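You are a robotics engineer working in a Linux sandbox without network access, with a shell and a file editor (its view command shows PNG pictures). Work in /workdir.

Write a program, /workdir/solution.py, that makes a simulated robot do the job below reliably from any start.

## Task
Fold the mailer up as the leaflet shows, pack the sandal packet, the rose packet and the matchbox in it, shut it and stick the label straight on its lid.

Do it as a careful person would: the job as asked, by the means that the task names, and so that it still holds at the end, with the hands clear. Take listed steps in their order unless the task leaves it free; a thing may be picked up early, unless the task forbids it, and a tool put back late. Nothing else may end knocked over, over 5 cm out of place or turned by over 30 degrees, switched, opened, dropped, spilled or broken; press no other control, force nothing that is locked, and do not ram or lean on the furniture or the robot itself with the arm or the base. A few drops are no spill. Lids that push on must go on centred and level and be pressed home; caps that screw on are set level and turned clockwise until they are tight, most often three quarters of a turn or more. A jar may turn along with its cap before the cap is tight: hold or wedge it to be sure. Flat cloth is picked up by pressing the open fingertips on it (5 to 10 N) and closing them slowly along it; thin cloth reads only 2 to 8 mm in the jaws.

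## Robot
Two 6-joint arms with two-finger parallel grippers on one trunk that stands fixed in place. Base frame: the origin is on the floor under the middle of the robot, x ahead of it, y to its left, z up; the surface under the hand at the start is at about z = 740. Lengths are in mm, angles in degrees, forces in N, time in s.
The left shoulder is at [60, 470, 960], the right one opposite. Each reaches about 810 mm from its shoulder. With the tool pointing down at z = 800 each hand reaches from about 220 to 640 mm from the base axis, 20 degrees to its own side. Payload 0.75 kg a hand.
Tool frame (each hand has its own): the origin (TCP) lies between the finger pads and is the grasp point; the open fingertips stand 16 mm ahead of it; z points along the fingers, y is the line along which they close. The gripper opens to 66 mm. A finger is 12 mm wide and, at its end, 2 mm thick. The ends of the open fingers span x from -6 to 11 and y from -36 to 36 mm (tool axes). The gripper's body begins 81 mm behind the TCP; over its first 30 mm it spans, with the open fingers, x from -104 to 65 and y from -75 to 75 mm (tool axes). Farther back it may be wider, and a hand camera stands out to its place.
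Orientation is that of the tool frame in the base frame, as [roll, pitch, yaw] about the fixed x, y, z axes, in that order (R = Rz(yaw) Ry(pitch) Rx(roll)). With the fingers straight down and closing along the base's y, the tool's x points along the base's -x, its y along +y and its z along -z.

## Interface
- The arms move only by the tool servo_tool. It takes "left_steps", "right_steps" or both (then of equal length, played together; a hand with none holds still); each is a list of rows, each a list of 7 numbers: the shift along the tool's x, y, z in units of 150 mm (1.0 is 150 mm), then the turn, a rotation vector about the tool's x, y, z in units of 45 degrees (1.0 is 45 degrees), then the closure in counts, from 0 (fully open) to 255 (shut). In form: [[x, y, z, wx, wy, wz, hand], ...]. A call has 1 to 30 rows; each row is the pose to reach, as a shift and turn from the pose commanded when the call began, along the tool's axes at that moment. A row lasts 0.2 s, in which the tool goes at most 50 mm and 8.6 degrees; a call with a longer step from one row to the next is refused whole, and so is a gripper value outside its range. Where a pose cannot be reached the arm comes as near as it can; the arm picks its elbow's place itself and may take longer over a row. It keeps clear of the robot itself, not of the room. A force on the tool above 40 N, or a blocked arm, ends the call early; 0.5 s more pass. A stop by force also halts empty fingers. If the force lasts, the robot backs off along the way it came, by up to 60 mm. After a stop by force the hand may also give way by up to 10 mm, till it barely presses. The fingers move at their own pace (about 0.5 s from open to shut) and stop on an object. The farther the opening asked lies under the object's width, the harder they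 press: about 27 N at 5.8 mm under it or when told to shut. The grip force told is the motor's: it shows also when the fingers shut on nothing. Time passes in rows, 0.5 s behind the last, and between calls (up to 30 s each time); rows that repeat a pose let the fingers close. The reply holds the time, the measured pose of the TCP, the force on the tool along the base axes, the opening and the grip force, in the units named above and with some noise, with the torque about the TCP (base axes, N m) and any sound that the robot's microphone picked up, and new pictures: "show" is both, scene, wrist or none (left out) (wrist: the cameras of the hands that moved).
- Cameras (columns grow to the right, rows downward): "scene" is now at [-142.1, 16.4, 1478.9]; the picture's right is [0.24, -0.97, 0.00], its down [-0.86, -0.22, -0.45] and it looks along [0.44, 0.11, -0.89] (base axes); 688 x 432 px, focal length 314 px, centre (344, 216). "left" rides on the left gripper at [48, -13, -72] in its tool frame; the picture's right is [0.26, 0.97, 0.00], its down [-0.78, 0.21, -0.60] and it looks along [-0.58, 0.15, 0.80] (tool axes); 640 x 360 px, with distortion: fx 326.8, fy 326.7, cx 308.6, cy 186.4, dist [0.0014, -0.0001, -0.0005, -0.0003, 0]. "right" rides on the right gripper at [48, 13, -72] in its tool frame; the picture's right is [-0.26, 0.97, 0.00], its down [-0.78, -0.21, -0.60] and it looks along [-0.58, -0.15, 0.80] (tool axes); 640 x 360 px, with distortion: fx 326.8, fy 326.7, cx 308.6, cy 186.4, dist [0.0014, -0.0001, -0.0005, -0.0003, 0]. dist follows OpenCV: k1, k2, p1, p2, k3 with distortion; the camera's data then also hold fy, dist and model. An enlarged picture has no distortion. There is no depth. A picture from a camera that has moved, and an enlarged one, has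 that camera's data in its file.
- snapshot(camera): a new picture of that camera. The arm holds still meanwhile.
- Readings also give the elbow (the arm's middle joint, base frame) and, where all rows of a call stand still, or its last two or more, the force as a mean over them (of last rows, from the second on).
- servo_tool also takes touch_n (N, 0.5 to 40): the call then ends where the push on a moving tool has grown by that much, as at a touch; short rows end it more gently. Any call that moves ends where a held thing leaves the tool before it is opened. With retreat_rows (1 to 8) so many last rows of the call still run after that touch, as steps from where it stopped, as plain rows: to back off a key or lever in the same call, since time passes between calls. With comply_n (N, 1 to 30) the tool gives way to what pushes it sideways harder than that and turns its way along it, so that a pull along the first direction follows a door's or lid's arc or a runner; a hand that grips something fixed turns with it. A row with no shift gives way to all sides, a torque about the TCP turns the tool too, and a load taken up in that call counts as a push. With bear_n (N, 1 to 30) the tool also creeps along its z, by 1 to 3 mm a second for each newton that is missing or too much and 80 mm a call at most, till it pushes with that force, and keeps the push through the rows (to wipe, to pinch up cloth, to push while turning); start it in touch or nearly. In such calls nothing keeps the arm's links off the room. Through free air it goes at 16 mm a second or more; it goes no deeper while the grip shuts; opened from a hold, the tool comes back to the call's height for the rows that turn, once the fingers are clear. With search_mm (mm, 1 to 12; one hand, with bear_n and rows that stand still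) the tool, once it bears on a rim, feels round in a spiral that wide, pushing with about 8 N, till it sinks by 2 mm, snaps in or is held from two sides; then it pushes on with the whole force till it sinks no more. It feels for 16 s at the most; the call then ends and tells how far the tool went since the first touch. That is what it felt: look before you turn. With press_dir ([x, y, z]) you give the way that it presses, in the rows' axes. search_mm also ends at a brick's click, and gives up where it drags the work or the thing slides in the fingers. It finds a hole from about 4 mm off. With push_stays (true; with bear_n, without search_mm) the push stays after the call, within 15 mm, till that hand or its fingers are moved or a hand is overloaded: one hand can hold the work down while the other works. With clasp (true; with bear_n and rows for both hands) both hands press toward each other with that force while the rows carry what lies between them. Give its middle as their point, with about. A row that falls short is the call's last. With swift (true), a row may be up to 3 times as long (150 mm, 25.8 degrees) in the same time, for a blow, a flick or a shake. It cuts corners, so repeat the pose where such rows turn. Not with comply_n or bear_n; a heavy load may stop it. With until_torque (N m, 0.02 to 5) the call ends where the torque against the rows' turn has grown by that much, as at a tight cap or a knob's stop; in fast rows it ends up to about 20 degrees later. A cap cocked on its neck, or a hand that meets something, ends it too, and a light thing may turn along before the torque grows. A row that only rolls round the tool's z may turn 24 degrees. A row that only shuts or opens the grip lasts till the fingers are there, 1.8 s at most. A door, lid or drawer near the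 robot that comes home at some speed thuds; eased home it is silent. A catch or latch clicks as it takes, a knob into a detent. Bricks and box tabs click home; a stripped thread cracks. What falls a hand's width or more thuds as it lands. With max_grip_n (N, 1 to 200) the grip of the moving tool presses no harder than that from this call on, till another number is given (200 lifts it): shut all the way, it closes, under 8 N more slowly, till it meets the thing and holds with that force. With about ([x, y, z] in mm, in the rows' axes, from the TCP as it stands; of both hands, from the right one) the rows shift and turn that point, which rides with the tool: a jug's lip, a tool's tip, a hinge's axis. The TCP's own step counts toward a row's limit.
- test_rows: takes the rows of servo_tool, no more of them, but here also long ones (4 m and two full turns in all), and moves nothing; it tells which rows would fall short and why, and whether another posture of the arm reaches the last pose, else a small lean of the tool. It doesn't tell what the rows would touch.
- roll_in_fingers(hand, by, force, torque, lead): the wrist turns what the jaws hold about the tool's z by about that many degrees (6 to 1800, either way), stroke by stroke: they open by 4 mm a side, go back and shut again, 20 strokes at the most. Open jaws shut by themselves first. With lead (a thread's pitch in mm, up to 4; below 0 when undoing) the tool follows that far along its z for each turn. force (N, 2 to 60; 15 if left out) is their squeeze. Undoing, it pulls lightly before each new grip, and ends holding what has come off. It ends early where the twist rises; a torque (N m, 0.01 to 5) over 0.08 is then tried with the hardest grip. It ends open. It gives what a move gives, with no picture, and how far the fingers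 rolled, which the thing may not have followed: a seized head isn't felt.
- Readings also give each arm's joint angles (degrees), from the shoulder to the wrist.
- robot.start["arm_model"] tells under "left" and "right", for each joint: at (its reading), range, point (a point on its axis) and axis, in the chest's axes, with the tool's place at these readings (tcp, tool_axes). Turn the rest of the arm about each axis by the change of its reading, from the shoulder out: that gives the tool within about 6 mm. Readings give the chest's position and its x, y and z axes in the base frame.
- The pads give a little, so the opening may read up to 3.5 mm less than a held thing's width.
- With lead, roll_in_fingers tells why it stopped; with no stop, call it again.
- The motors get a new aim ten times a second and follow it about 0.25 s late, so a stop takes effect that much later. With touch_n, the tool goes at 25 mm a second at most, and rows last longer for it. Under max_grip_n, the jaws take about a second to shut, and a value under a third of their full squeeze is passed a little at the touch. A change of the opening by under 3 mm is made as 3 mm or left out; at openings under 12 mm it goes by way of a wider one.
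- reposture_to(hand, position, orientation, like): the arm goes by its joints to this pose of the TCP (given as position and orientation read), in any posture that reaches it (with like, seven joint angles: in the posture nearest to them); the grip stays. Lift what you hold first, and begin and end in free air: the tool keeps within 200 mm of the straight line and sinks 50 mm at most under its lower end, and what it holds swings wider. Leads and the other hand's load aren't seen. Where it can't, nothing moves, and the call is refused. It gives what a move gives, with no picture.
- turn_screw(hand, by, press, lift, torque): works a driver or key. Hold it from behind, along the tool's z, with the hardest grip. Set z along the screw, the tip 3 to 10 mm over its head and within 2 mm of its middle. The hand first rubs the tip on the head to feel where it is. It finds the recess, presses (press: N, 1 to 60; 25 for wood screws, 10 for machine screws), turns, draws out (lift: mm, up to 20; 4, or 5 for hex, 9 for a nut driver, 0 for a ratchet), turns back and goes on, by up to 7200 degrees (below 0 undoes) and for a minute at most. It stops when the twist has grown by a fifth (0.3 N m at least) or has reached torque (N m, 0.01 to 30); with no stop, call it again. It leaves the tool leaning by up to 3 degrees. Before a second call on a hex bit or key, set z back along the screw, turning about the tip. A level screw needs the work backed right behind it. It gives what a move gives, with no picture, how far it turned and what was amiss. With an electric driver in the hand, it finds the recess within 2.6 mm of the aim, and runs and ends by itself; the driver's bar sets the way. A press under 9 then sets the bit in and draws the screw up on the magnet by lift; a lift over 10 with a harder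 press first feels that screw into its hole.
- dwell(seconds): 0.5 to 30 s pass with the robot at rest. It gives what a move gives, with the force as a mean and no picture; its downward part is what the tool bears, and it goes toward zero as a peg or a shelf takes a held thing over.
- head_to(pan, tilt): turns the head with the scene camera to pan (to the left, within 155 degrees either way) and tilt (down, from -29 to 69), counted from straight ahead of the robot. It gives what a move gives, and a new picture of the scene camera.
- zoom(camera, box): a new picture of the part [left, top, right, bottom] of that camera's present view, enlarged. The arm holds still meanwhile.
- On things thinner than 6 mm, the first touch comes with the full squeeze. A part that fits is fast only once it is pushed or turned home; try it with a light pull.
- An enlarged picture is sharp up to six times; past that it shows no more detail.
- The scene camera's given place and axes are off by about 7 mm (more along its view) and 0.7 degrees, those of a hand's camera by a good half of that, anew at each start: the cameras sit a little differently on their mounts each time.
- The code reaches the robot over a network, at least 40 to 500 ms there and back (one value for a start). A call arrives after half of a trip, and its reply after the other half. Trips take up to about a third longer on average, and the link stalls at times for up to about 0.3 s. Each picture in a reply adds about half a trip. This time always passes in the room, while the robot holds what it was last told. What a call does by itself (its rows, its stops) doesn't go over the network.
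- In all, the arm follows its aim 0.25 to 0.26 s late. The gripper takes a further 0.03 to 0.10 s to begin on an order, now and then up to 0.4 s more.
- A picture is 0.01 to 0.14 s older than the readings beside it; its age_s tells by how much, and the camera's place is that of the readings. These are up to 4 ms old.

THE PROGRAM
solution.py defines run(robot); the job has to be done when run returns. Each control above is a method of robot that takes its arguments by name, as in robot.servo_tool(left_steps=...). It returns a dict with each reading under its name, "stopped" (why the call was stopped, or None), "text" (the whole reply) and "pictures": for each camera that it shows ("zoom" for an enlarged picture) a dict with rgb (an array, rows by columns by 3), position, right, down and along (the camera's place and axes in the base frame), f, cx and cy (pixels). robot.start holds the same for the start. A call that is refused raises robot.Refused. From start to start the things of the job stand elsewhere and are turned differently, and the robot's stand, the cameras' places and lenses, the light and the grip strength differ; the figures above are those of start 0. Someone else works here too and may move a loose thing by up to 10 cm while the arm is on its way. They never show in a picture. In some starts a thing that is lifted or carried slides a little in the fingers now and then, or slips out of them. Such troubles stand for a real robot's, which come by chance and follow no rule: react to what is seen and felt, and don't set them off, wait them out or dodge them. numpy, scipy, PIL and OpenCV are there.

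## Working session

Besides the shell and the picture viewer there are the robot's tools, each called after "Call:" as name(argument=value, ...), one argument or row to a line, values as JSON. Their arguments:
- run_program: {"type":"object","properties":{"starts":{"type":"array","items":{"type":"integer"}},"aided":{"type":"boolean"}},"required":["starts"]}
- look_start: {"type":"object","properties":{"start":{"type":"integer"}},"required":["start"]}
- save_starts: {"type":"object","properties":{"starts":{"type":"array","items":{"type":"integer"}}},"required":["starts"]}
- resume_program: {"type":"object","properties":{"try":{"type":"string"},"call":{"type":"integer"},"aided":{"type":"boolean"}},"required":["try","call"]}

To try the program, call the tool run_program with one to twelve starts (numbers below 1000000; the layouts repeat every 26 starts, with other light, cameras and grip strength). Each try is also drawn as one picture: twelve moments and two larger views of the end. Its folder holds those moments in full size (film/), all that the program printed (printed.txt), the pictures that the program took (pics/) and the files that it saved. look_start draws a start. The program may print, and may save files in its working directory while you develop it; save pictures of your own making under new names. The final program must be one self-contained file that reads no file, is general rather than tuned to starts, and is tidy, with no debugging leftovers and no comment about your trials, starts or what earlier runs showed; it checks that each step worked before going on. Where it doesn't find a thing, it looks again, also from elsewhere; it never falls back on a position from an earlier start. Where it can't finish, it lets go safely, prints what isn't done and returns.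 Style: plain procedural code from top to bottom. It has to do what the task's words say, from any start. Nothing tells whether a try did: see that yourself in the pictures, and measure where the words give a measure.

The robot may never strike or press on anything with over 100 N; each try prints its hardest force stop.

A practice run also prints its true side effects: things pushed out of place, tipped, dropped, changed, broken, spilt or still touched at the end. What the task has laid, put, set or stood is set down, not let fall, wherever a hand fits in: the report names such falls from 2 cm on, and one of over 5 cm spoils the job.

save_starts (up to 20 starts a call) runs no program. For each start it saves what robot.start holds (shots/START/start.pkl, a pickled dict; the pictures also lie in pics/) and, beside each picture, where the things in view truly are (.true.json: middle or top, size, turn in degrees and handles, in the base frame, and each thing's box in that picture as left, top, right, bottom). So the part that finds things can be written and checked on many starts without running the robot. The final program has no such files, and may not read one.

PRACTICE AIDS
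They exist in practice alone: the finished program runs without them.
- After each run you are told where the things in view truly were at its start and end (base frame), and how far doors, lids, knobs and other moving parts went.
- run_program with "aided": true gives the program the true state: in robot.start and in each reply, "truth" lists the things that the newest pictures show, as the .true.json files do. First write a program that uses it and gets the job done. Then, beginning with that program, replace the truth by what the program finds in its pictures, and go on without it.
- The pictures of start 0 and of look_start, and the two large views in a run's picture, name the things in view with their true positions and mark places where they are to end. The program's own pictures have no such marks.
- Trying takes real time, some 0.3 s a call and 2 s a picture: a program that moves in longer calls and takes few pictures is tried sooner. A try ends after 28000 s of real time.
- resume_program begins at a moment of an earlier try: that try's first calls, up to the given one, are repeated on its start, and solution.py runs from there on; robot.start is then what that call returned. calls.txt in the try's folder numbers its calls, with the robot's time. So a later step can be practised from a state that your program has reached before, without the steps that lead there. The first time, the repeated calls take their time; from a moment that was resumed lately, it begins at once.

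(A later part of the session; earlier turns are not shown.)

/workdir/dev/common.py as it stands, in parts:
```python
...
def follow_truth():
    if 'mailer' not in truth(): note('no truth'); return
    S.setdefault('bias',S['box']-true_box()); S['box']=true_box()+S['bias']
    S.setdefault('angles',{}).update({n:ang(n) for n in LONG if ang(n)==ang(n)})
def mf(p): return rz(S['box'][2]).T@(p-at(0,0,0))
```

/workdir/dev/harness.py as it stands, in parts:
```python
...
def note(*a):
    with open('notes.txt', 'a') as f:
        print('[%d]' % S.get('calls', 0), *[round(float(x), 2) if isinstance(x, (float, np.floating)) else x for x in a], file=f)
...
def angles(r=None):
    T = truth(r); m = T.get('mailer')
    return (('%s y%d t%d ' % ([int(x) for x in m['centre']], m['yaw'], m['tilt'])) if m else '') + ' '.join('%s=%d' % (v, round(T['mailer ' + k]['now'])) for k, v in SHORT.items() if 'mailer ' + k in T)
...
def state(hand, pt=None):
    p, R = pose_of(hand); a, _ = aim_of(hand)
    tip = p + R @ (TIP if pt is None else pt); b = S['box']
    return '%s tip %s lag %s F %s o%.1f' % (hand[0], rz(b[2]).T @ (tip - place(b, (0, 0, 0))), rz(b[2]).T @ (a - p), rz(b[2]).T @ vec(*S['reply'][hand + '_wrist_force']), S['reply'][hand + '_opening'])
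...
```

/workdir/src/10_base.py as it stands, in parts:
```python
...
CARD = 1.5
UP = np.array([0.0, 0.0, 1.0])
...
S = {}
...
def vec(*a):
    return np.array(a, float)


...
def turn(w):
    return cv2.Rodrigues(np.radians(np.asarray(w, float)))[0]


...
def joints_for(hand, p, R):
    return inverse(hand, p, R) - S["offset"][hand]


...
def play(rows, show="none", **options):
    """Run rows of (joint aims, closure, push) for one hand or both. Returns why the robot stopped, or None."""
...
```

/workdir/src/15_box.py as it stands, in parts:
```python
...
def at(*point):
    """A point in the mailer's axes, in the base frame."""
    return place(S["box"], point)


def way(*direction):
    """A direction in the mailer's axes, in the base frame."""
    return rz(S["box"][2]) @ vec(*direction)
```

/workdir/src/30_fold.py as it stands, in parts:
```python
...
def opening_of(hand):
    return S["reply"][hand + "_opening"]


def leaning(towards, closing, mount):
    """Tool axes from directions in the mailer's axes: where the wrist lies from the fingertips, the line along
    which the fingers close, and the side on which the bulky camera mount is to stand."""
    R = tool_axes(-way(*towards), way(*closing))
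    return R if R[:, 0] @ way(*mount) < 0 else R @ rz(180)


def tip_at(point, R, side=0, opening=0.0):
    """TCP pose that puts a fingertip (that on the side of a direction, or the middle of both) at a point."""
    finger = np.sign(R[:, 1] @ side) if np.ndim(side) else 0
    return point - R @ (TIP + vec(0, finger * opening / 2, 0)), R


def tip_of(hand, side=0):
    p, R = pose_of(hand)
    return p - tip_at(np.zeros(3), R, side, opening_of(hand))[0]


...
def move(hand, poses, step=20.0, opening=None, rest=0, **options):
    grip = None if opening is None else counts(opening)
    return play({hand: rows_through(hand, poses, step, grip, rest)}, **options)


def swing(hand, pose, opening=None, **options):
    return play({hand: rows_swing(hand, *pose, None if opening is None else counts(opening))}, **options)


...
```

```bash
cd /workdir && cat src/20_see.py src/30_fold.py
```

```text
# ---------------------------------------------------------------- the flat blank

HALF_OUTLINE = [(11.2, -99), (83.3, -99), (83.3, -97.5), (105.5, -96), (130.3, -82), (130.3, -57), (127, -53.3),
                (133.8, -52), (133.8, -49.4), (184.9, -46.3), (184.9, -9.5), (187.8, -9), (187.8, 9), (184.9, 9.5),
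                (184.9, 46.3), (133.8, 49.4), (133.8, 52), (127, 53.3), (130.3, 57), (130.3, 82), (105.5, 96),
                (83.3, 97.5), (80.3, 98.9), (90.7, 102.9), (100.8, 112.3), (109.5, 125.6), (117.5, 143), (117.5, 180.5),
                (78, 194), (78, 198), (73, 198), (73, 223), (71.6, 232.4), (65.3, 239.3), (55, 241.3)]
OUTLINE = np.array(HALF_OUTLINE + [(-x, y) for x, y in HALF_OUTLINE[::-1]] + [(-9, -92), (-4, -88.5), (4, -88.5), (9, -92)])


def edge_samples(polygon, step=4.0, shortest=9.0):
    """Points along an anticlockwise polygon, and the outward normals there."""
    points, normals = [], []
    for a, b in zip(polygon, np.roll(polygon, -1, 0)):
        length = np.linalg.norm(b - a)
        if length >= shortest:
            d = (b - a) / length
            for t in np.linspace(3, length - 3, max(2, int(length / step))):
                points.append([*(a + d * t), 0])
                normals.append([d[1], -d[0], 0])
    return np.array(points), np.array(normals)


def warmth(rgb):
    """Red less blue, and that as a share of the brightness: high on card, below zero on the table."""
    im = cv2.GaussianBlur(rgb.astype(np.float32), (0, 0), 0.7)
    red = im[..., 0] - im[..., 2]
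    return red, red / (im.sum(2) + 20)


def sample(image, uv):
    return map_coordinates(image, [uv[..., 1], uv[..., 0]], order=1, cval=np.nan)


def from_above(cam, x_range, y_range, pitch, height):
    """The picture laid on a level plane: rows run along the base's y, columns along its x."""
    x, y = np.meshgrid(np.arange(*x_range, pitch), np.arange(*y_range, pitch))
    uv = project(cam, np.stack([x, y, x * 0 + height], -1)).astype(np.float32)
    return cv2.remap(cam["rgb"], uv[..., 0], uv[..., 1], cv2.INTER_LINEAR)


def search_blank(cam):
    """Rough pose of the flat blank, and how well the picture bears it out (0 to 1)."""
    pitch, x0, y0, size = 4.0, 60, -460, 66
    share = warmth(from_above(cam, (x0, 800), (y0, 560), pitch, TABLE + CARD))[1]
    votes = ((share > 0.09) & (share < 0.36)).astype(np.float32) - (share < -0.02)
    best = (-1, None)
    for yaw in range(-180, 180, 3):
        shape = np.zeros((2 * size + 1, 2 * size + 1), np.uint8)
        corners = OUTLINE @ rz(yaw)[:2, :2].T / pitch + size
        cv2.fillPoly(shape, [np.round(corners * 16).astype(np.int32)], 1, shift=4)
        band = cv2.dilate(shape, np.ones((9, 9), np.uint8)) - shape
        kernel = (shape / shape.sum() - band / band.sum()).astype(np.float32) / 2
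        _, score, _, (u, v) = cv2.minMaxLoc(cv2.filter2D(votes, -1, kernel, borderType=cv2.BORDER_CONSTANT))
        if score > best[0]:
            best = (score, vec(x0 + u * pitch, y0 + v * pitch, yaw))
    return best[1], best[0]


def picture_normals(cam, points, along, outward):
    """Pixels of points on edges, and the edges' outward normals in the picture."""
    uv = project(cam, points)
    t = project(cam, points + along * 0.1) - uv
    n = np.column_stack([t[:, 1], -t[:, 0]]) / np.linalg.norm(t, axis=1)[:, None]
    return uv, n * np.sign(((project(cam, points + outward * 0.1) - uv) * n).sum(1))[:, None]


def strongest(steps, offsets):
    """For each row of edge strengths, the offset of its peak and the peak's height."""
    top = steps.max(1, keepdims=True)
    near = abs(np.arange(steps.shape[1])[None] - steps.argmax(1)[:, None]) < 5
    weight = np.clip(steps - 0.6 * top, 0, None) * near
    return (weight * offsets).sum(1) / (weight.sum(1) + 1e-9), top[:, 0]


def card_edges(images, uv, normals, reach):
    """Where card gives way to table along each normal, within reach pixels."""
    offsets = np.arange(-reach - 3, reach + 3.01, 0.5)
    line = uv[:, None] + offsets[None, :, None] * normals[:, None]
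    red, share = sample(images[0], line), sample(images[1], line)
    crossing = (share[:, :-12] > 0.06) & (share[:, 12:] < -0.02)
    shift, strength = strongest(np.nan_to_num(np.where(crossing, red[:, 4:-8] - red[:, 8:-4], 0)), offsets[6:-6])
    return uv + shift[:, None] * normals, strength > 5


def fit_to_blank(cam, pose, reaches=(30, 16, 8, 4, 3)):
    """The camera, moved till the flat blank at pose fits its picture; None if it does not fit."""
    images = warmth(cam["rgb"])
    local, outward = edge_samples(OUTLINE)
    outward = outward @ rz(pose[2]).T
    for reach in reaches:
        points = place(pose, local)
        points[:, 2] += np.where(((cam["p"] - points) * outward).sum(1) > 0, 0.4, CARD)
        uv, normals = picture_normals(cam, points, np.cross(outward, UP), outward)
        found, ok = card_edges(images, uv, normals, reach)
        if ok.sum() < 60:
            return None

        def misfit(x):
            return np.r_[((project(nudged(cam, x), points[ok]) - found[ok]) * normals[ok]).sum(1), x * 0.02]

        fit = least_squares(misfit, np.zeros(6), loss="cauchy", f_scale=max(0.5, reach / 6))
        cam = nudged(cam, fit.x)
    return dict(cam, support=int(ok.sum())) if np.median(abs(fit.fun)) < 0.45 and ok.sum() > 80 else None


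def zoom_on(points, margin=12):
    """An enlarged scene picture that holds all the points, with the scene camera's corrected pose."""
    wide = S["scene"]
    height, width = wide["rgb"].shape[:2]
    uv = project(wide, np.asarray(points))
    low, high = uv.min(0) - margin, uv.max(0) + margin
    half = np.minimum(max((high[0] - low[0]) / width, (high[1] - low[1]) / height, 1 / 6), 1) * vec(width, height) / 2
    middle = np.clip((low + high) / 2, half, vec(width, height) - half)
    box = [int(round(x)) for x in (*(middle - half), *(middle + half))]
    return dict(camera_of(S["robot"].zoom(camera="scene", box=box)["pictures"]["zoom"]), p=wide["p"], R=wide["R"])


def blank_pose_seen(cam, pose):
    """The flat blank's pose near a rough one, with the camera's pose taken as right; None if it does not fit."""
    fitted = fit_to_blank(cam, pose)
    if fitted is None:
        return None
    corners = place(pose, np.c_[OUTLINE, np.full(len(OUTLINE), CARD)])
    uv = project(fitted, corners)
    fit = least_squares(lambda x: (project(cam, place(x, np.c_[OUTLINE, np.full(len(OUTLINE), CARD)])) - uv).ravel(), pose)
    return fit.x


# ---------------------------------------------------------------- calibration

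def finger_edges(opening):
    """Points on the fingers' outlines as a hand camera sees them (tool axes), with directions along and outward."""
    near, far = vec(7.6, opening / 2, 16), vec(-2.3, opening / 2, 16)
    back = near + vec(0, 2.3, 0)
    lines = [(near, far, vec(0, -0.5, 1), np.linspace(0.2, 0.8, 6)),
             (far, far + vec(-0.353, 0.096, -1) * 35, vec(-1, -1, 0), np.linspace(0.1, 1, 10)),
             (back, back + vec(0.198, 0.443, -1) * 35, vec(1, 1, 0), np.linspace(0.1, 1, 10))]
    rows = [np.array([a + (b - a) * t, unit(b - a), out]) * vec(1, side, 1)
            for side in (1, -1) for a, b, out, ts in lines for t in ts]
    return np.array(rows).transpose(1, 0, 2)


def find_fingers(mounted, pictures, opening):
    """The fingers' outline in the pictures of a hand camera whose pose is given in the tool's axes."""
    points, along, outward = finger_edges(opening)
    bright = cv2.GaussianBlur(np.mean([rgb.max(2) for rgb in pictures], 0).astype(np.float32), (0, 0), 0.7)
    level = np.log(bright + 25)

    def contrast(shift):
        uv, n = picture_normals(nudged(mounted, np.r_[shift, 0, 0, 0]), points, along, outward)
        return np.nanmean(np.clip(sample(level, uv + 4 * n) - sample(level, uv - 4 * n), -0.4, 0.4))

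    grid = np.arange(-12, 12.1, 2)
    shift = max((vec(x, y, z) for x in grid for y in grid for z in (-9, -6, -3, 0, 3, 6, 9)), key=contrast)
    for reach in (10, 6, 3):
        uv, n = picture_normals(nudged(mounted, np.r_[shift, 0, 0, 0]), points, along, outward)
        offsets = np.arange(-reach - 1, reach + 1.01, 0.5)
        line = np.nan_to_num(sample(bright, uv[:, None] + offsets[None, :, None] * n[:, None]))
        found = uv + strongest(line[:, 2:] - line[:, :-2], offsets[1:-1])[0][:, None] * n
        shift = least_squares(lambda x: ((project(nudged(mounted, np.r_[x, 0, 0, 0]), points) - found) * n).sum(1),
                              shift, loss="cauchy", f_scale=reach / 6).x
    return points, found, n


def viewing_poses(hand, target):
    """Poses from which a hand's camera sees the target, with the wrist bent and rolled in many ways."""
    side = SIDE[hand]
    out = unit((target - shoulder(hand)) * vec(1, 1, 0))
    across = np.cross(UP, out) * side
    poses = []
    for lean, sideways, roll in ((5, 0, -40), (25, 20, -110), (15, -28, 30), (35, -10, 100), (45, 10, 150), (0, 15, 60)):
        along = unit(-UP + out * np.tan(np.radians(lean)) + across * np.tan(np.radians(sideways)))
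        R = tool_axes(along, across * side) @ rz(-roll * side)
        look = R @ vec(-0.58, 0.15 * side, 0.80)
        p = target - unit(look - UP * 0.35) * 290 - R @ vec(48, -13 * side, -72)
        p = np.clip(p, vec(270, -200, 890), vec(500, 250, 1000))
        for _ in range(30):
            if reachable(hand, p, R) and joints_for(hand, p, R)[2] > 40:
                poses.append((p, R))
                break
            p = p - out * 10
    return poses


def survey(hand, blank):
    """Look at the flat blank from several poses; each view tells where the hand's camera truly was."""
    views, pictures = [], []
    for p, R in viewing_poses(hand, place(blank, (0, 50, 0))):
        if play({hand: rows_swing(hand, p, R, OPEN, rest=3)}, show="wrist"):
            continue
        reply = S["reply"]
        told = camera_of(reply["pictures"][hand])
        tcp, axes = read_pose(reply, hand)
        mounted = dict(told, p=axes.T @ (told["p"] - tcp), R=axes.T @ told["R"])
        pictures.append(told["rgb"])
        for twist in (0, -4, 4):
            fitted = fit_to_blank(nudged(told, np.r_[0, 0, 0, axes[:, 2] * twist]), blank)
            if fitted is not None:
                views.append((read_joints(reply, hand), fitted))
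                break
    play({hand: rows_swing(hand, *parked(hand))})
    if len(views) < 4:
        return None
    return dict(views=views, mounted=mounted, fingers=find_fingers(mounted, pictures, reply[hand + "_opening"]))


def solve_calibration(surveys, blank):
    """Joint offsets and camera mounts of both arms, and the blank's true pose, that explain all the views."""
    spread = np.r_[np.tile([1.5, 0.4, 0.4, 3, 2, 5, 4, 4, 4, 0.4, 0.4, 0.4], 2), 15, 15, 2]

    def misfit(x):
        errors = [x / spread * 0.6]
        shift = rz(x[26])
        for k, hand in enumerate(HANDS):
            own = x[12 * k:12 * k + 12]
            mounted = nudged(surveys[hand]["mounted"], own[6:])
            for q, seen in surveys[hand]["views"]:
                p, R = forward(hand, q + own[:6])
                axes = shift @ seen["R"] @ mounted["R"].T
                centre = shift @ (seen["p"] - place(blank, (0, 0, 0))) + place(blank, (0, 0, 0)) + vec(x[24], x[25], 0)
                errors.append(np.r_[centre - axes @ mounted["p"] - p, turn_of(axes @ R.T) * 4])
            points, found, normals = surveys[hand]["fingers"]
            errors.append(((project(mounted, points) - found) * normals).sum(1))
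        return np.concatenate(errors)

    fit = least_squares(misfit, np.zeros(27))
    fit = least_squares(misfit, fit.x, loss="soft_l1", f_scale=0.7)
    for k, hand in enumerate(HANDS):
        S["offset"][hand] = fit.x[12 * k:12 * k + 6]
        S["mount"][hand] = nudged(surveys[hand]["mounted"], fit.x[12 * k + 6:12 * k + 12])
    return blank + fit.x[24:], float(np.sqrt(np.mean(fit.fun**2)))


def find_blank():
    """Find the flat blank in the scene picture."""
    for _ in range(3):
        cam = zoom_on([(x, y, TABLE) for x in (200, 680) for y in (-300, 400)], margin=0)
        rough, score = search_blank(cam)
        if score > 0.45:
            cam = zoom_on(place(rough, np.c_[OUTLINE, OUTLINE[:, 0] * 0]))
            pose = blank_pose_seen(cam, rough)
            if pose is not None:
                return pose, cam
    raise Failed("the flat mailer was not found")


def calibrate():
    """Use the flat blank as a target to learn where the fingers and the cameras truly are."""
    play({hand: rows_swing(hand, *parked(hand), OPEN) for hand in HANDS})
    S["scene"] = camera_of(S["robot"].head_to(pan=2, tilt=50)["pictures"]["scene"])
    S["mount"] = {}
    blank, cam = find_blank()
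    for _ in range(4):
        surveys = {hand: survey(hand, blank) for hand in HANDS}
        before, (blank, cam) = blank, find_blank()
        if None in surveys.values() or np.abs(wrap(blank - before)).max() > 1.0:
            continue
        true_blank, error = solve_calibration(surveys, blank)
        fitted = fit_to_blank(cam, true_blank, (60, 30, 16, 8, 4, 3))
        note("calibrated", [len(s["views"]) for s in surveys.values()], error, true_blank, S["offset"])
        if error < 1.2 and fitted is not None:
            S["scene"].update(p=fitted["p"], R=fitted["R"])
            S["box"] = true_blank
            return
    raise Failed("the arms could not be calibrated on the blank")


# ---------------------------------------------------------------- hand poses

def counts(opening):
    return int(round(np.clip(255 * (1 - opening / 66), 0, 255)))


def opening_of(hand):
    return S["reply"][hand + "_opening"]


def leaning(towards, closing, mount):
    """Tool axes from directions in the mailer's axes: where the wrist lies from the fingertips, the line along
    which the fingers close, and the side on which the bulky camera mount is to stand."""
    R = tool_axes(-way(*towards), way(*closing))
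    return R if R[:, 0] @ way(*mount) < 0 else R @ rz(180)


def tip_at(point, R, side=0, opening=0.0):
    """TCP pose that puts a fingertip (that on the side of a direction, or the middle of both) at a point."""
    finger = np.sign(R[:, 1] @ side) if np.ndim(side) else 0
    return point - R @ (TIP + vec(0, finger * opening / 2, 0)), R


def tip_of(hand, side=0):
    p, R = pose_of(hand)
    return p - tip_at(np.zeros(3), R, side, opening_of(hand))[0]


def corner_drop(R):
    """How far a fingertip's lower corner lies under the middle of its end."""
    return 5 * abs(R[2, 0])


def move(hand, poses, step=20.0, opening=None, rest=0, **options):
    grip = None if opening is None else counts(opening)
    return play({hand: rows_through(hand, poses, step, grip, rest)}, **options)


def swing(hand, pose, opening=None, **options):
    return play({hand: rows_swing(hand, *pose, None if opening is None else counts(opening))}, **options)


def shifted(pose, by):
    return pose[0] + by, pose[1]


def wait(seconds):
    S["reply"] = S["robot"].dwell(seconds=seconds)


def park(*hands):
    play({hand: rows_swing(hand, *parked(hand)) for hand in hands})


# ---------------------------------------------------------------- folding

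def press_floor(hand, x, y, towards, opening, force):
    """Set both fingertips on the mailer's floor and press it to the table."""
    R = leaning(towards, np.cross(towards, UP), UP - vec(*towards) * (1, 1, 0))
    pose = tip_at(at(x, y, CARD + corner_drop(R)), R)
    swing(hand, shifted(pose, UP * 85), opening, max_grip_n=200)
    move(hand, [shifted(pose, UP * 10)], rest=2)
    move(hand, [pose, (*pose, -UP * force)], step=4, rest=1)
    return pose


def let_go_of_floor(hand):
    pose = aim_of(hand)
    play({hand: rows_through(hand, [pose, shifted(pose, UP * 8)], 4)})
    move(hand, [shifted(pose, UP * 85)])


def drag(hand, goal):
    """Slide the mailer over the table to a pose."""
    out = rz(-S["box"][2]) @ unit((shoulder(hand) - (at(0, 0, 0) + place(goal, (0, 0, 0))) / 2) * (1, 1, 0))
    p, R = press_floor(hand, 0, 0, out * 0.3 + UP, 64, 7)
    start, change = S["box"], vec(*(goal - S["box"])[:2], wrap(goal[2] - S["box"][2]))
    path = [(place(start + change * t, (0, 0, 0)) + rz(change[2] * t) @ (p - at(0, 0, 0)), rz(change[2] * t) @ R, -UP * 7)
            for t in np.linspace(0.2, 1, 5)]
    move(hand, path, step=8, rest=2)
    let_go_of_floor(hand)
    S["box"] = start + change


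def pry(hand, edge, out, length, mount, top, start=0.0, gap=5.0, force=7, hold=0):
    """Bend a flap up with one hand: one fingertip presses the card down just inside the crease, the other pinches
    the flap's edge towards it, and the hand tilts about the first. Tells whether the edge came along."""
    out = vec(*out)
    pivot = at(*edge, CARD) - way(*out) * (length + 3.5)
    upright, axis, down = leaning(UP, out, mount), np.cross(way(*out), UP), -UP * 13
    width = length * cos(start) + 3.5

    def pose(tilt, opening, height=0.0):
        return tip_at(pivot + UP * height, turn(axis * tilt) @ upright, -way(*out), opening)

    wide = width + gap
    swing(hand, pose(0, wide, 70), wide, max_grip_n=200)
    move(hand, [pose(-1.5, wide, 10)], rest=2)
    move(hand, [pose(-1.5, wide), (*pose(-1.5, wide), down)], step=4, rest=1)
    move(hand, [(*pose(-1.5, width), down)], opening=width - 8, rest=6, max_grip_n=force, show="wrist")
    pinched = opening_of(hand)
    move(hand, [(*pose(tilt, pinched), down) for tilt in np.linspace(3, top, 5)], step=4, show="wrist")
    held = S["reply"][hand + "_grasp_force"] > 2
    note("pry", width, pinched, opening_of(hand), S["reply"][hand + "_grasp_force"], angles())
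    if held and hold:
        wait(hold)
    move(hand, [(*pose(top, pinched + 5), down)], opening=pinched + 5, rest=1, max_grip_n=200)
    move(hand, [pose(top * 0.6, pinched + 5), pose(0, pinched + 5, 12), pose(0, pinched + 5, 70)], step=12)
    return held
```

```bash
cd /workdir && cat dev/harness.py dev/common.py dev/build.py dev/mk.py dev/load.py dev/tile.py dev/e4.py
```

```text
# ================= dev harness
import pickle, os, copy, time, traceback
np.set_printoptions(precision=1, suppress=True, linewidth=200)
LOG = []
def note(*a):
    with open('notes.txt', 'a') as f:
        print('[%d]' % S.get('calls', 0), *[round(float(x), 2) if isinstance(x, (float, np.floating)) else x for x in a], file=f)
SHORT = {'front wall':'F','back wall':'B','left front ear':'eLF','right front ear':'eRF','left back ear':'eLB','right back ear':'eRB','left outer wall':'oL','right outer wall':'oR','left wall top':'tL','right wall top':'tR','left inner wall':'iL','right inner wall':'iR','lid':'lid','tuck flap':'tuck','left lid wing':'wL','right lid wing':'wR'}
def truth(r=None):
    r = r or S.get('last') or S['reply']
    return {t['name']: t for t in r.get('truth', [])}
def angles(r=None):
    T = truth(r); m = T.get('mailer')
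    return (('%s y%d t%d ' % ([int(x) for x in m['centre']], m['yaw'], m['tilt'])) if m else '') + ' '.join('%s=%d' % (v, round(T['mailer ' + k]['now'])) for k, v in SHORT.items() if 'mailer ' + k in T)
class Spy:
    def __init__(s, robot): s.r = robot; s.start = robot.start; s.Refused = robot.Refused
    def __getattr__(s, name):
        f = getattr(s.r, name)
        def g(**k):
            try: r = f(**k)
            finally: S['calls'] = S.get('calls', 0) + 1
            S['last'] = r
            LOG.append(dict(n=S['calls'], name=name, args=k, stage=S.get('stage'), reply={a: b for a, b in r.items() if a != 'pictures'}, command=copy.deepcopy(S.get('command')), aim=copy.deepcopy(S.get('aim')), **{a: copy.deepcopy(S.get(a)) for a in ('push','grip','heading','box')}))
            if name == 'servo_tool':
                why = r['stopped'] or next((v for a, v in r.items() if 'out of reach' in a), None)
                if why and 'touch' not in why[:90]: note('  !!', why[:200])
                for a in r:
                    if 'sound' in a or 'heard' in a: note('  sound', a, r[a])
            return r
        return g
def checkpoint(name):
    S['stage'] = name
    note('== checkpoint', name, angles())
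    pickle.dump({k: v for k, v in S.items() if k not in ('robot', 'last')}, open('ck_%d.pkl' % S['calls'], 'wb'))
def state(hand, pt=None):
    p, R = pose_of(hand); a, _ = aim_of(hand)
    tip = p + R @ (TIP if pt is None else pt); b = S['box']
    return '%s tip %s lag %s F %s o%.1f' % (hand[0], rz(b[2]).T @ (tip - place(b, (0, 0, 0))), rz(b[2]).T @ (a - p), rz(b[2]).T @ vec(*S['reply'][hand + '_wrist_force']), S['reply'][hand + '_opening'])
def shot(tag='', wide=1.0):
    c = zoom_on(place(S['box'], [(x * wide, y * wide, z) for x in (-150, 150) for y in (-100, 130) for z in (0, 110)]))
    note('shot', tag, angles())
    return c
def run(robot):
    spy = Spy(robot)
    try:
        if RESUME:
            S.update(pickle.load(open(RESUME, 'rb'))); S['robot'] = spy; S['reply'] = robot.start if 'left_position' in robot.start else S['reply']
        else:
            begin(spy); S['calls'] = 0
        experiment()
    except Failed as e:
        note('FAILED', e); print('FAILED', e)
    except Exception:
        note(traceback.format_exc()); print(traceback.format_exc()[-600:])
    finally:
        pickle.dump(dict(log=LOG, S={k: v for k, v in S.items() if k not in ('robot', 'last')}), open('log.pkl', 'wb'))
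LONG={'front':'front wall','back':'back wall','tuck':'tuck flap','lid':'lid',**{h+' '+a:h+' '+b for h in HANDS for a,b in (('front ear','front ear'),('back ear','back ear'),('outer','outer wall'),('top','wall top'),('inner','inner wall'),('wing','lid wing'))}}
def ang(name):
    t=truth().get('mailer '+LONG[name]); return t['now'] if t else np.nan
def close(tag,xs=(-190,190),ys=(-110,150),zs=(0,120)):
    c=zoom_on([at(x,y,z) for x in xs for y in ys for z in zs]); note(tag,angles()); return c
def true_box():
    T=truth(); m=T['mailer']; x0=vec(m['centre'][0],m['centre'][1],m['yaw']); P=[(vec(0,0,0),vec(*m['centre']))]; A=[]
    for n,loc,ax in (('front wall',(0,-50.9,0),(-1,0,0)),('back wall',(0,50.9,0),(1,0,0)),('left outer wall',(-85.7,0,0),(0,1,0)),('right outer wall',(85.7,0,0),(0,-1,0))):
        t=T.get('mailer '+n)
        if t: P.append((vec(*loc),vec(*t['pivot']))); A.append((vec(*ax),vec(*t['axis'])))
    return least_squares(lambda x:np.concatenate([(place(x,a)-b)[:2] for a,b in P]+[(rz(x[2])@a-b)[:2]*100 for a,b in A]+[[x[2]-x0[2]]]),x0).x
def follow_truth():
    if 'mailer' not in truth(): note('no truth'); return
    S.setdefault('bias',S['box']-true_box()); S['box']=true_box()+S['bias']
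    S.setdefault('angles',{}).update({n:ang(n) for n in LONG if ang(n)==ang(n)})
def mf(p): return rz(S['box'][2]).T@(p-at(0,0,0))
import sys,glob,os
# build.py exp.py [run call]
src=''.join(open(f).read() for f in sorted(glob.glob('/workdir/src/*.py')))
res=None
if len(sys.argv)>2:
    res=f'/workdir/runs/{sys.argv[2]}/ck_{sys.argv[3]}.pkl'; assert os.path.exists(res),res
open('/workdir/solution.py','w').write(src+open('/workdir/dev/harness.py').read()+open('/workdir/dev/common.py').read()+f'\nRESUME={res!r}\n'+open(sys.argv[1]).read())
compile(open('/workdir/solution.py').read(),'s','exec')
import sys,pickle
# mk.py run call : make a checkpoint from the log (state after that call)
run,n=sys.argv[1],int(sys.argv[2])
d=pickle.load(open(f'/workdir/runs/{run}/log.pkl','rb')); S=d['S']; L={e['n']:e for e in d['log']}
S['command']=L[n+1]['command']; S['aim']=L[n+1]['aim']; S['calls']=n
for k in ('push','grip','heading','box'):
    if k in L[n+1]: S[k]=L[n+1][k]
pickle.dump(S,open(f'/workdir/runs/{run}/ck_{n}.pkl','wb'))
import glob,pickle,sys
for f in sorted(glob.glob('/workdir/src/*.py')): exec(open(f).read())
np.set_printoptions(precision=2,suppress=True,linewidth=200)
def note(*a): print(*a)
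def loadlog(run):
    d=pickle.load(open(f'/workdir/runs/{run}/log.pkl','rb')); S.update(d['S']); return d['log']
def loadpic(run,name):
    import json
    f=f'/workdir/runs/{run}/pics/{name}'; c=json.load(open(f+'.json')); c['rgb']=cv2.imread(f+'.png')[:,:,::-1].copy(); return camera_of(c)
def jac(h,q):
    p,R=forward(h,q); J=np.zeros((6,6))
    for j in range(6):
        d=np.zeros(6); d[j]=.01; p2,R2=forward(h,q+d); J[:3,j]=(p2-p)/1000/np.radians(.01); J[3:,j]=turn_of(R2@R.T)/.01
    return J
import sys, cv2, numpy as np
# tile.py out cols scale files...
out,cols,sc=sys.argv[1],int(sys.argv[2]),float(sys.argv[3])
ims=[]
for f in sys.argv[4:]:
    im=cv2.imread(f); im=cv2.resize(im,None,fx=sc,fy=sc,interpolation=cv2.INTER_AREA if sc<1 else cv2.INTER_CUBIC)
    cv2.putText(im,f.split('/')[-1][:-4],(4,14),0,.5,(0,255,255),1); ims.append(im)
H=max(i.shape[0] for i in ims);W=max(i.shape[1] for i in ims)
ims=[cv2.copyMakeBorder(i,0,H-i.shape[0],0,W-i.shape[1],0) for i in ims]
while len(ims)%cols: ims.append(ims[0]*0)
cv2.imwrite(out,np.vstack([np.hstack(ims[i:i+cols]) for i in range(0,len(ims),cols)]))
def experiment():
    calibrate(); follow_truth(); checkpoint('cal')
    for i in range(2):
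        drag('right',vec(360,0,-90)); park('right'); c=close('dragged'); follow_truth(); note(S['box'])
        if abs(S['box']-(360,0,-90)).max()<4: break
    checkpoint('placed')
    pry('right',(40,-99),(0,-1,0),48,(-1,0,0),20,hold=0); follow_truth()
    pry('right',(40,-99),(0,-1,0),48,(-1,0,0),28,start=8,force=9,hold=3); follow_truth(); checkpoint('front pried')
    pry('right',(97,96.6),(0,1,0),45.6,(-1,0,0),22,gap=3); follow_truth()
    pry('right',(97,96.6),(0,1,0),45.6,(-1,0,0),28,gap=3,start=8,force=9,hold=3); follow_truth(); checkpoint('back pried')
    pry('right',(185,25),(1,0,0),51,(0,1,0),22); follow_truth()
    pry('right',(185,25),(1,0,0),51,(0,1,0),28,start=8,force=9,hold=3); follow_truth(); park('right'); close('end'); checkpoint('side pried')
```

```bash
cd /workdir && cat runs/019_start13/notes.txt; ls runs/019_start13 runs/019_start13/pics runs/019_start13/film; cat runs/019_start13/calls.txt | cut -c1-150 | sed -n 55,72p
```

```text
[24] calibrated [6, 6] 0.29 [351.8 -58.3 -96.4] {'left': array([ 1.5, -0.2,  0.4, -2.3, -0.5, -1.1]), 'right': array([-0.3, -0. , -0. ,  2.2, -2.9, -0.7])}
[24] == checkpoint cal [345, -61, 741] y-97 t0 oR=0 tR=0 iR=0
[32] dragged [362, -12, 741] y-94 t0 iL=0 iR=0
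[32] [368.7  -9.3 -93.5]
[40] dragged [362, -9, 741] y-94 t0 iL=0 iR=0
[40] [368.7  -6.3 -93.5]
[40] == checkpoint placed [362, -9, 741] y-94 t0 iL=0 iR=0
[45] pry 51.5 51.8 51.0 6.1 [362, -9, 741] y-94 t0 F=24 B=0 eLF=0 eRF=0 eRB=0 oL=0 oR=0 tL=0 tR=0 iR=0
[52] pry 51.03 52.2 49.8 5.9 [362, -9, 741] y-94 t0 F=38 B=0 eLF=0 eRF=0 eRB=0 oL=0 oR=0 tL=0 tR=0 iR=0
[55] == checkpoint front pried [365, -8, 741] y-94 t0 F=16 B=0 eLF=0 eRF=0 eRB=0 oL=0 oR=0 tL=0 tR=0 iR=0
[60] pry 49.1 48.0 40.5 0.1 [366, -8, 741] y-94 t0 F=16 B=0 eRF=0 eRB=1 oR=0 tR=0 iR=0 lid=0 tuck=0 wR=0
[67] pry 48.66 49.0 38.7 0.0 [362, -9, 741] y-93 t0 F=16 B=0 eRF=0 eRB=1 oR=0 tR=0 iR=0 lid=0 tuck=0 wR=0
[69] == checkpoint back pried [359, -10, 741] y-92 t0 F=16 B=0 eRF=0 eRB=1 oR=0 tR=0 iR=0 lid=0 tuck=0 wR=0
[74] pry 54.5 54.1 53.0 4.2 [359, -11, 741] y-92 t0 F=16 B=0 eRF=0 eRB=1 oR=0 tR=13 iR=14 lid=0 wR=0
[81] pry 54.0 54.9 52.6 6.2 [359, -11, 741] y-92 t0 F=16 B=0 eRF=0 eRB=1 oR=0 tR=12 iR=22 lid=0 wR=0
[86] end [360, -8, 741] y-92 t0 iL=0 iR=8
[86] == checkpoint side pried [360, -8, 741] y-92 t0 iL=0 iR=8
runs/019_start13:
calls.txt
ck_24.pkl
ck_40.pkl
ck_55.pkl
ck_69.pkl
ck_86.pkl
film
film.png
log.pkl
notes.txt
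pics
printed.txt
solution.py

runs/019_start13/film:
00_0s.png
01_9s.png
02_41s.png
03_56s.png
04_73s.png
05_98s.png
06_113s.png
07_138s.png
08_156s.png
09_176s.png
10_207s.png
11_228s.png

runs/019_start13/pics:
000_left.json
000_left.png
000_right.json
000_right.png
000_scene.json
000_scene.png
002_scene.json
002_scene.png
003_zoom.json
003_zoom.png
004_zoom.json
004_zoom.png
005_left.json
005_left.png
007_left.json
007_left.png
008_left.json
008_left.png
010_left.json
010_left.png
013_left.json
013_left.png
016_left.json
016_left.png
019_right.json
019_right.png
020_right.json
020_right.png
022_right.json
022_right.png
024_right.json
024_right.png
027_right.json
027_right.png
030_right.json
030_right.png
033_zoom.json
033_zoom.png
034_zoom.json
034_zoom.png
044_zoom.json
044_zoom.png
054_zoom.json
054_zoom.png
059_right.json
059_right.png
060_right.json
060_right.png
068_right.json
068_right.png
069_right.json
069_right.png
078_right.json
078_right.png
079_right.json
079_right.png
086_right.json
086_right.png
087_right.json
087_right.png
095_right.json
095_right.png
096_right.json
096_right.png
103_right.json
103_right.png
104_right.json
104_right.png
110_zoom.json
110_zoom.png
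55 160.1 s servo_tool
56 161.9 s servo_tool
57 163.7 s servo_tool
58 165.9 s servo_tool
59 167.9 s servo_tool
60 170.5 s servo_tool
61 171.5 s servo_tool
62 174.5 s servo_tool
63 175.7 s servo_tool
64 177.5 s servo_tool
65 179.8 s servo_tool
66 181.8 s servo_tool
67 185.2 s servo_tool
68 186.2 s servo_tool
69 189.4 s servo_tool
70 193.0 s servo_tool
71 194.8 s servo_tool
72 197.0 s servo_tool
```

View /workdir/start0/pics/000_scene.png

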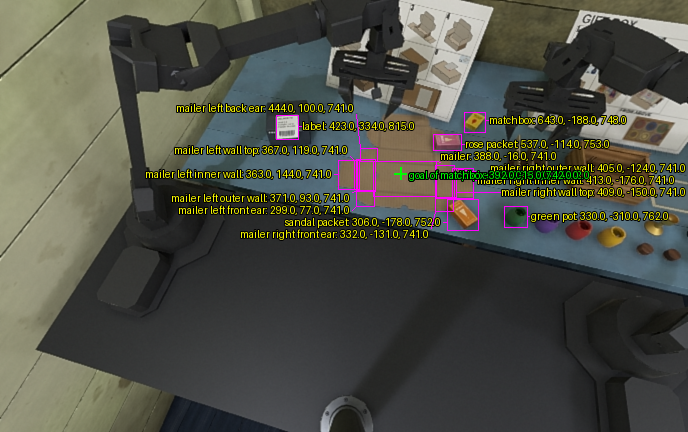

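```bash
cd /workdir && P=runs/019_start13/pics; python3 dev/tile.py view/a.png 2 1 $P/078_right.png $P/079_right.png $P/086_right.png $P/087_right.png $P/095_right.png $P/110_zoom.png
```

```text
(no output)
```

View /workdir/view/a.png

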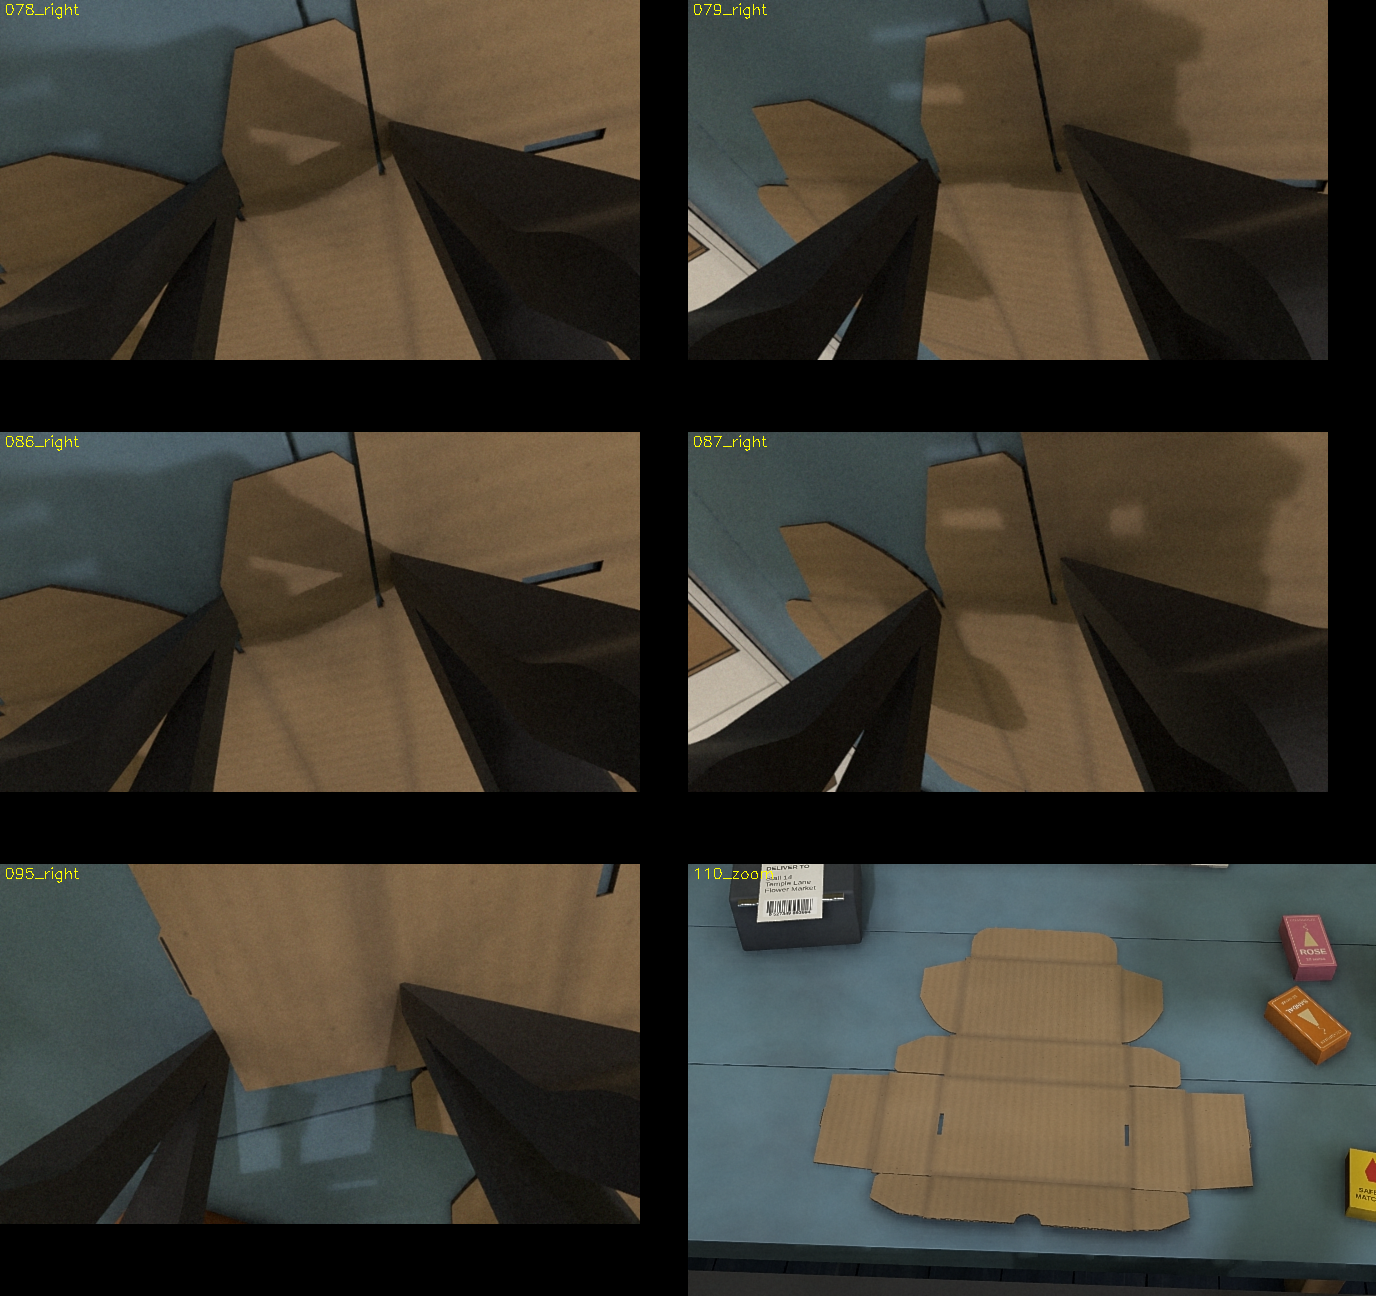

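```bash
cd /workdir && cat dev/e2.py dev/e3.py && cat > dev/e5.py <<'EOF'
def pry2(hand, edge, out, length, mount, tilts, gap=3.0, force=7, push=13, t0=-1.5, rows=3, inside=3.5):
    out = vec(*out)
    pivot = at(*edge, CARD) - way(*out) * (length + inside)
    upright, axis, down = leaning(UP, out, mount), np.cross(way(*out), UP), -UP * push
    width = length + inside
    def pose(tilt, opening, height=0.0):
        return tip_at(pivot + UP * height, turn(axis * tilt) @ upright, -way(*out), opening)
    wide = width + gap
    swing(hand, pose(0, wide, 50), wide, max_grip_n=200)
    move(hand, [pose(t0, wide, 10)], rest=2)
    move(hand, [pose(t0, wide), (*pose(t0, wide), down)], step=4, rest=1)
    note('  down', state(hand), mf(tip_of(hand, way(*out))), mf(tip_of(hand, -way(*out))))
    move(hand, [(*pose(t0, width), down)], opening=width - 8, rest=5, max_grip_n=force, show="wrist")
    pinched = opening_of(hand); note('  pinched', pinched, S["reply"][hand + "_grasp_force"], mf(tip_of(hand, way(*out))), mf(tip_of(hand, -way(*out))), angles())
    t = t0
    for top in tilts:
        play({hand: [(joints_for(hand, *pose(a, pinched)), S['grip'][hand], down) for a in np.linspace(t, top, rows + 1)[1:]]}, show='wrist'); t = top
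        note('  tilt', top, opening_of(hand), S["reply"][hand + "_grasp_force"], mf(tip_of(hand, way(*out))), mf(tip_of(hand, -way(*out))), angles())
        if S["reply"][hand + "_grasp_force"] < 1: break
    move(hand, [(*pose(t, pinched + 5), down)], opening=pinched + 5, rest=1, max_grip_n=200)
    move(hand, [pose(t * 0.6, pinched + 5), pose(0, pinched + 5, 12), pose(0, pinched + 5, 50)], step=12, show='wrist')
    follow_truth(); note('  after', angles())
def experiment():
    note('A'); pry2('right',(99,96.5),(0,1,0),45.5,(-1,0,0),[3,7,12],rows=1)
    note('B'); pry2('right',(99,96.5),(0,1,0),45.5,(-1,0,0),[20],rows=3,force=10,push=20,t0=-2.5)
    note('C'); pry2('right',(99,96.5),(0,1,0),45.5,(-1,0,0),[20],rows=3,force=14,push=20,t0=-2.5)
EOF
python3 dev/build.py dev/e5.py 019_start13 55
```

```text
def B(*p): return place(S['box'],p)
def Bd(*d): return rz(S['box'][2])@vec(*d)
def lowest(R,opening,sides=(1,-1)):
    pts=[vec(x,s*(opening/2+t),16) for x in (-2.3,7.6) for t in (0,2.0) for s in sides]
    return min(pts,key=lambda p:(R@p)[2])
def experiment():
    if not RESUME:
        calibrate()
        checkpoint('cal')
    S.setdefault('push',{h:np.zeros(3) for h in HANDS})
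    h='left'
    R=tool_axes(Bd(.7,-.1,-1),Bd(0,1,0)); 
    R=min((R,R@rz(180)),key=lambda R:abs(joints_for(h,B(-50,20,20),R)[5]))
    pt=lowest(R,0); P=lambda x,y,z:(B(x,y,z)-R@pt,R)
    play({h:rows_swing(h,*P(18,35,100),SHUT)})
    play({h:rows_through(h,[P(18,35,15)],rest=2)}); note(state(h,pt))
    play({h:rows_through(h,[P(18,35,1.5),(*P(18,35,1.5),-UP*14)],step=4,rest=2)}); note(state(h,pt),angles())
    h='right'
    R=tool_axes(Bd(-.45,.2,-1),Bd(0,1,.2)); 
    R=min((R,R@rz(180)),key=lambda R:abs(joints_for(h,B(50,-100,20),R)[5]))
    s=-np.sign(R[:,1]@Bd(0,1,0)); pt=lowest(R,66,(s,))*vec(1,0,1)+vec(0,s*33,0); P=lambda x,y,z:(B(x,y,z)-R@pt,R)
    play({h:rows_swing(h,*P(25,-108,100),OPEN)})
    play({h:rows_through(h,[P(25,-108,15)],rest=2)}); note(state(h,pt))
    play({h:rows_through(h,[P(25,-108,-2)],step=4,rest=2)}); note(state(h,pt))
    def close(tag):
        zoom_on([B(x,y,z) for x in (0,90) for y in (-110,-30) for z in (0,50)]); note(tag,angles())
    close('down')
    checkpoint('down')
    for y,f in ((-103,2),(-100,2),(-99,4),(-99,5)):
        play({h:rows_through(h,[(*P(25,y,0),Bd(0,f,-1.5))],step=2,rest=2)}); note(y,state(h,pt),angles())
    close('edge')
    for a in (5,10,20,30,45,60,75,90):
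        play({h:rows_through(h,[(*P(25,-51-(48*cos(a)-a/20),48*sin(a)-1-a/7),Bd(0,max(0,4-a/15),0))],step=3,rest=1)}); note(a,state(h,pt),angles())
        if a in (10,30,60): close(a)
    close('up')
    checkpoint('up')
    for y in (-48,-38,-28,-18,-8):
        z=30 if y<-30 else 22 if y<-20 else 14
        play({h:rows_through(h,[P(25,y,z)],step=4,rest=2)}); close('pushed'); note(state(h,pt))
        play({h:rows_through(h,[P(25,-70,30),P(25,-100,40)],step=6,rest=2)}); close('released')
    S['robot'].dwell(seconds=20); close('later')
def experiment():
    h='right'
    R=aim_of(h)[1]
    s=-np.sign(R[:,1]@Bd(0,1,0)); pt=lowest(R,66,(s,))*vec(1,0,1)+vec(0,s*33,0); P=lambda x,y,z:(B(x,y,z)-R@pt,R)
    def Q(a,f=0,r=36): return (*P(40,-51-r*cos(a)-1.5*sin(a),max(3,r*sin(a))),Bd(0,sin(a),cos(a))*f)
    for a,f,wait in ((125,3,10),(125,3,30),(125,3,30),(150,5,0),(165,7,0),(178,9,0),(178,9,20)):
        play({h:rows_through(h,[Q(x,f) for x in np.linspace(70,a,7)],step=8,rest=1)},show='wrist'); note('to',a,state(h,pt),ang('front wall'))
        if wait: S['reply']=S['robot'].dwell(seconds=wait); note('held',wait,ang('front wall'))
        play({h:rows_through(h,[Q(x) for x in np.linspace(a,60,7)],step=12,rest=2)},show='wrist'); note('back',ang('front wall'))
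    close('end')
```

Call:
resume_program(
  try="019_start13",
  call=55,
  aided=true,
)

```text
start 13: the program ran to its end; ended at 196 s after 21 calls; force stops 0; side effects: none; picture: runs/020_start13/film.png
truly, at the start (base frame, mm): mailer middle [345.0, -61.0, 741.0], turned -97.0 degrees; sandal packet middle [479.0, -261.0, 751.0], turned 126.0 degrees; mailer inside top [349.0, -62.0, 742.0], turned -97.0 degrees; rose packet middle [578.0, -277.0, 751.0], turned -85.0 degrees; matchbox middle [311.0, -288.0, 748.0], turned -100.0 degrees; label middle [575.0, 231.0, 815.0], turned -82.0 degrees; mailer right inner wall middle [326.0, -222.0, 741.0], turned to 0.0 degrees (shut 90.0, open 0.0); mailer right wall top middle [329.0, -197.0, 741.0], turned to -0.0 degrees (shut 90.0, open 0.0); mailer right outer wall middle [332.0, -170.0, 741.0], turned to -0.0 degrees (shut 90.0, open 0.0); mailer right back ear middle [405.0, -174.0, 741.0], turned to 0.0 degrees (shut 90.0, open 0.0); green pot middle [330.0, -360.0, 762.0], turned -90.0 degrees; mailer right front ear middle [260.0, -157.0, 741.0], turned to -0.0 degrees (shut 90.0, open 0.0); mailer right lid wing middle [483.0, -173.0, 741.0], turned to 0.0 degrees (shut 90.0, open 0.0); mailer back wall middle [419.0, -70.0, 741.0], turned to -0.0 degrees (shut 90.0, open 0.0); mailer front wall middle [271.0, -52.0, 741.0], turned to 0.0 degrees (shut 90.0, open 0.0); mailer left front ear middle [284.0, 52.0, 741.0], turned to -0.0 degrees (shut 90.0, open 0.0)
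truly, at the end (base frame, mm): mailer middle [357.0, -13.0, 741.0], turned -95.0 degrees; sandal packet middle [479.0, -261.0, 751.0], turned 126.0 degrees; mailer inside top [361.0, -13.0, 742.0], turned -95.0 degrees; rose packet middle [578.0, -277.0, 751.0], turned -85.0 degrees; matchbox middle [311.0, -288.0, 748.0], turned -100.0 degrees; label middle [575.0, 231.0, 815.0], turned -82.0 degrees; mailer right back ear middle [422.0, -124.0, 742.0], turned to 1.3 degrees (shut 90.0, open 0.0); mailer right lid wing middle [500.0, -120.0, 743.0], turned to 0.1 degrees (shut 90.0, open 0.0); mailer right outer wall middle [348.0, -123.0, 741.0], turned to -0.0 degrees (shut 90.0, open 0.0); mailer right wall top middle [346.0, -149.0, 741.0], turned to 0.2 degrees (shut 90.0, open 0.0); mailer back wall middle [432.0, -19.0, 742.0], turned to 1.7 degrees (shut 90.0, open 0.0); mailer right inner wall middle [344.0, -175.0, 741.0], turned to -0.0 degrees (shut 90.0, open 0.0); mailer lid middle [505.0, -25.0, 743.0], turned to -0.2 degrees (shut 90.0, open 0.0); mailer right front ear middle [277.0, -112.0, 748.0], turned to 1.4 degrees (shut 90.0, open 0.0); mailer tuck flap middle [576.0, -31.0, 745.0], turned to 0.3 degrees (shut 90.0, open 0.0); mailer front wall middle [284.0, -7.0, 748.0], turned to 15.8 degrees (shut 90.0, open 0.0)
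truly, parts that move: mailer right inner wall turns from 90 (shut) to 0 (open) degrees: 0 at the start, 0 to 0 on the way, -0 at the end; mailer right wall top turns from 90 (shut) to 0 (open) degrees: -0 at the start, -0 to 0.2 on the way, 0.2 at the end; mailer right outer wall turns from 90 (shut) to 0 (open) degrees: -0 at the start, -0 to 2 on the way, -0 at the end; mailer right back ear turns from 90 (shut) to 0 (open) degrees: 0 at the start, 0 to 1.5 on the way, 1.3 at the end; mailer right front ear turns from 90 (shut) to 0 (open) degrees: -0 at the start, -0 to 1.4 on the way, 1.4 at the end; mailer right lid wing turns from 90 (shut) to 0 (open) degrees: 0 at the start, 0 to 0.1 on the way, 0.1 at the end; mailer back wall turns from 90 (shut) to 0 (open) degrees: -0 at the start, -0 to 8.1 on the way, 1.7 at the end; mailer front wall turns from 90 (shut) to 0 (open) degrees: 0 at the start, 0 to 38.4 on the way, 15.8 at the end
```

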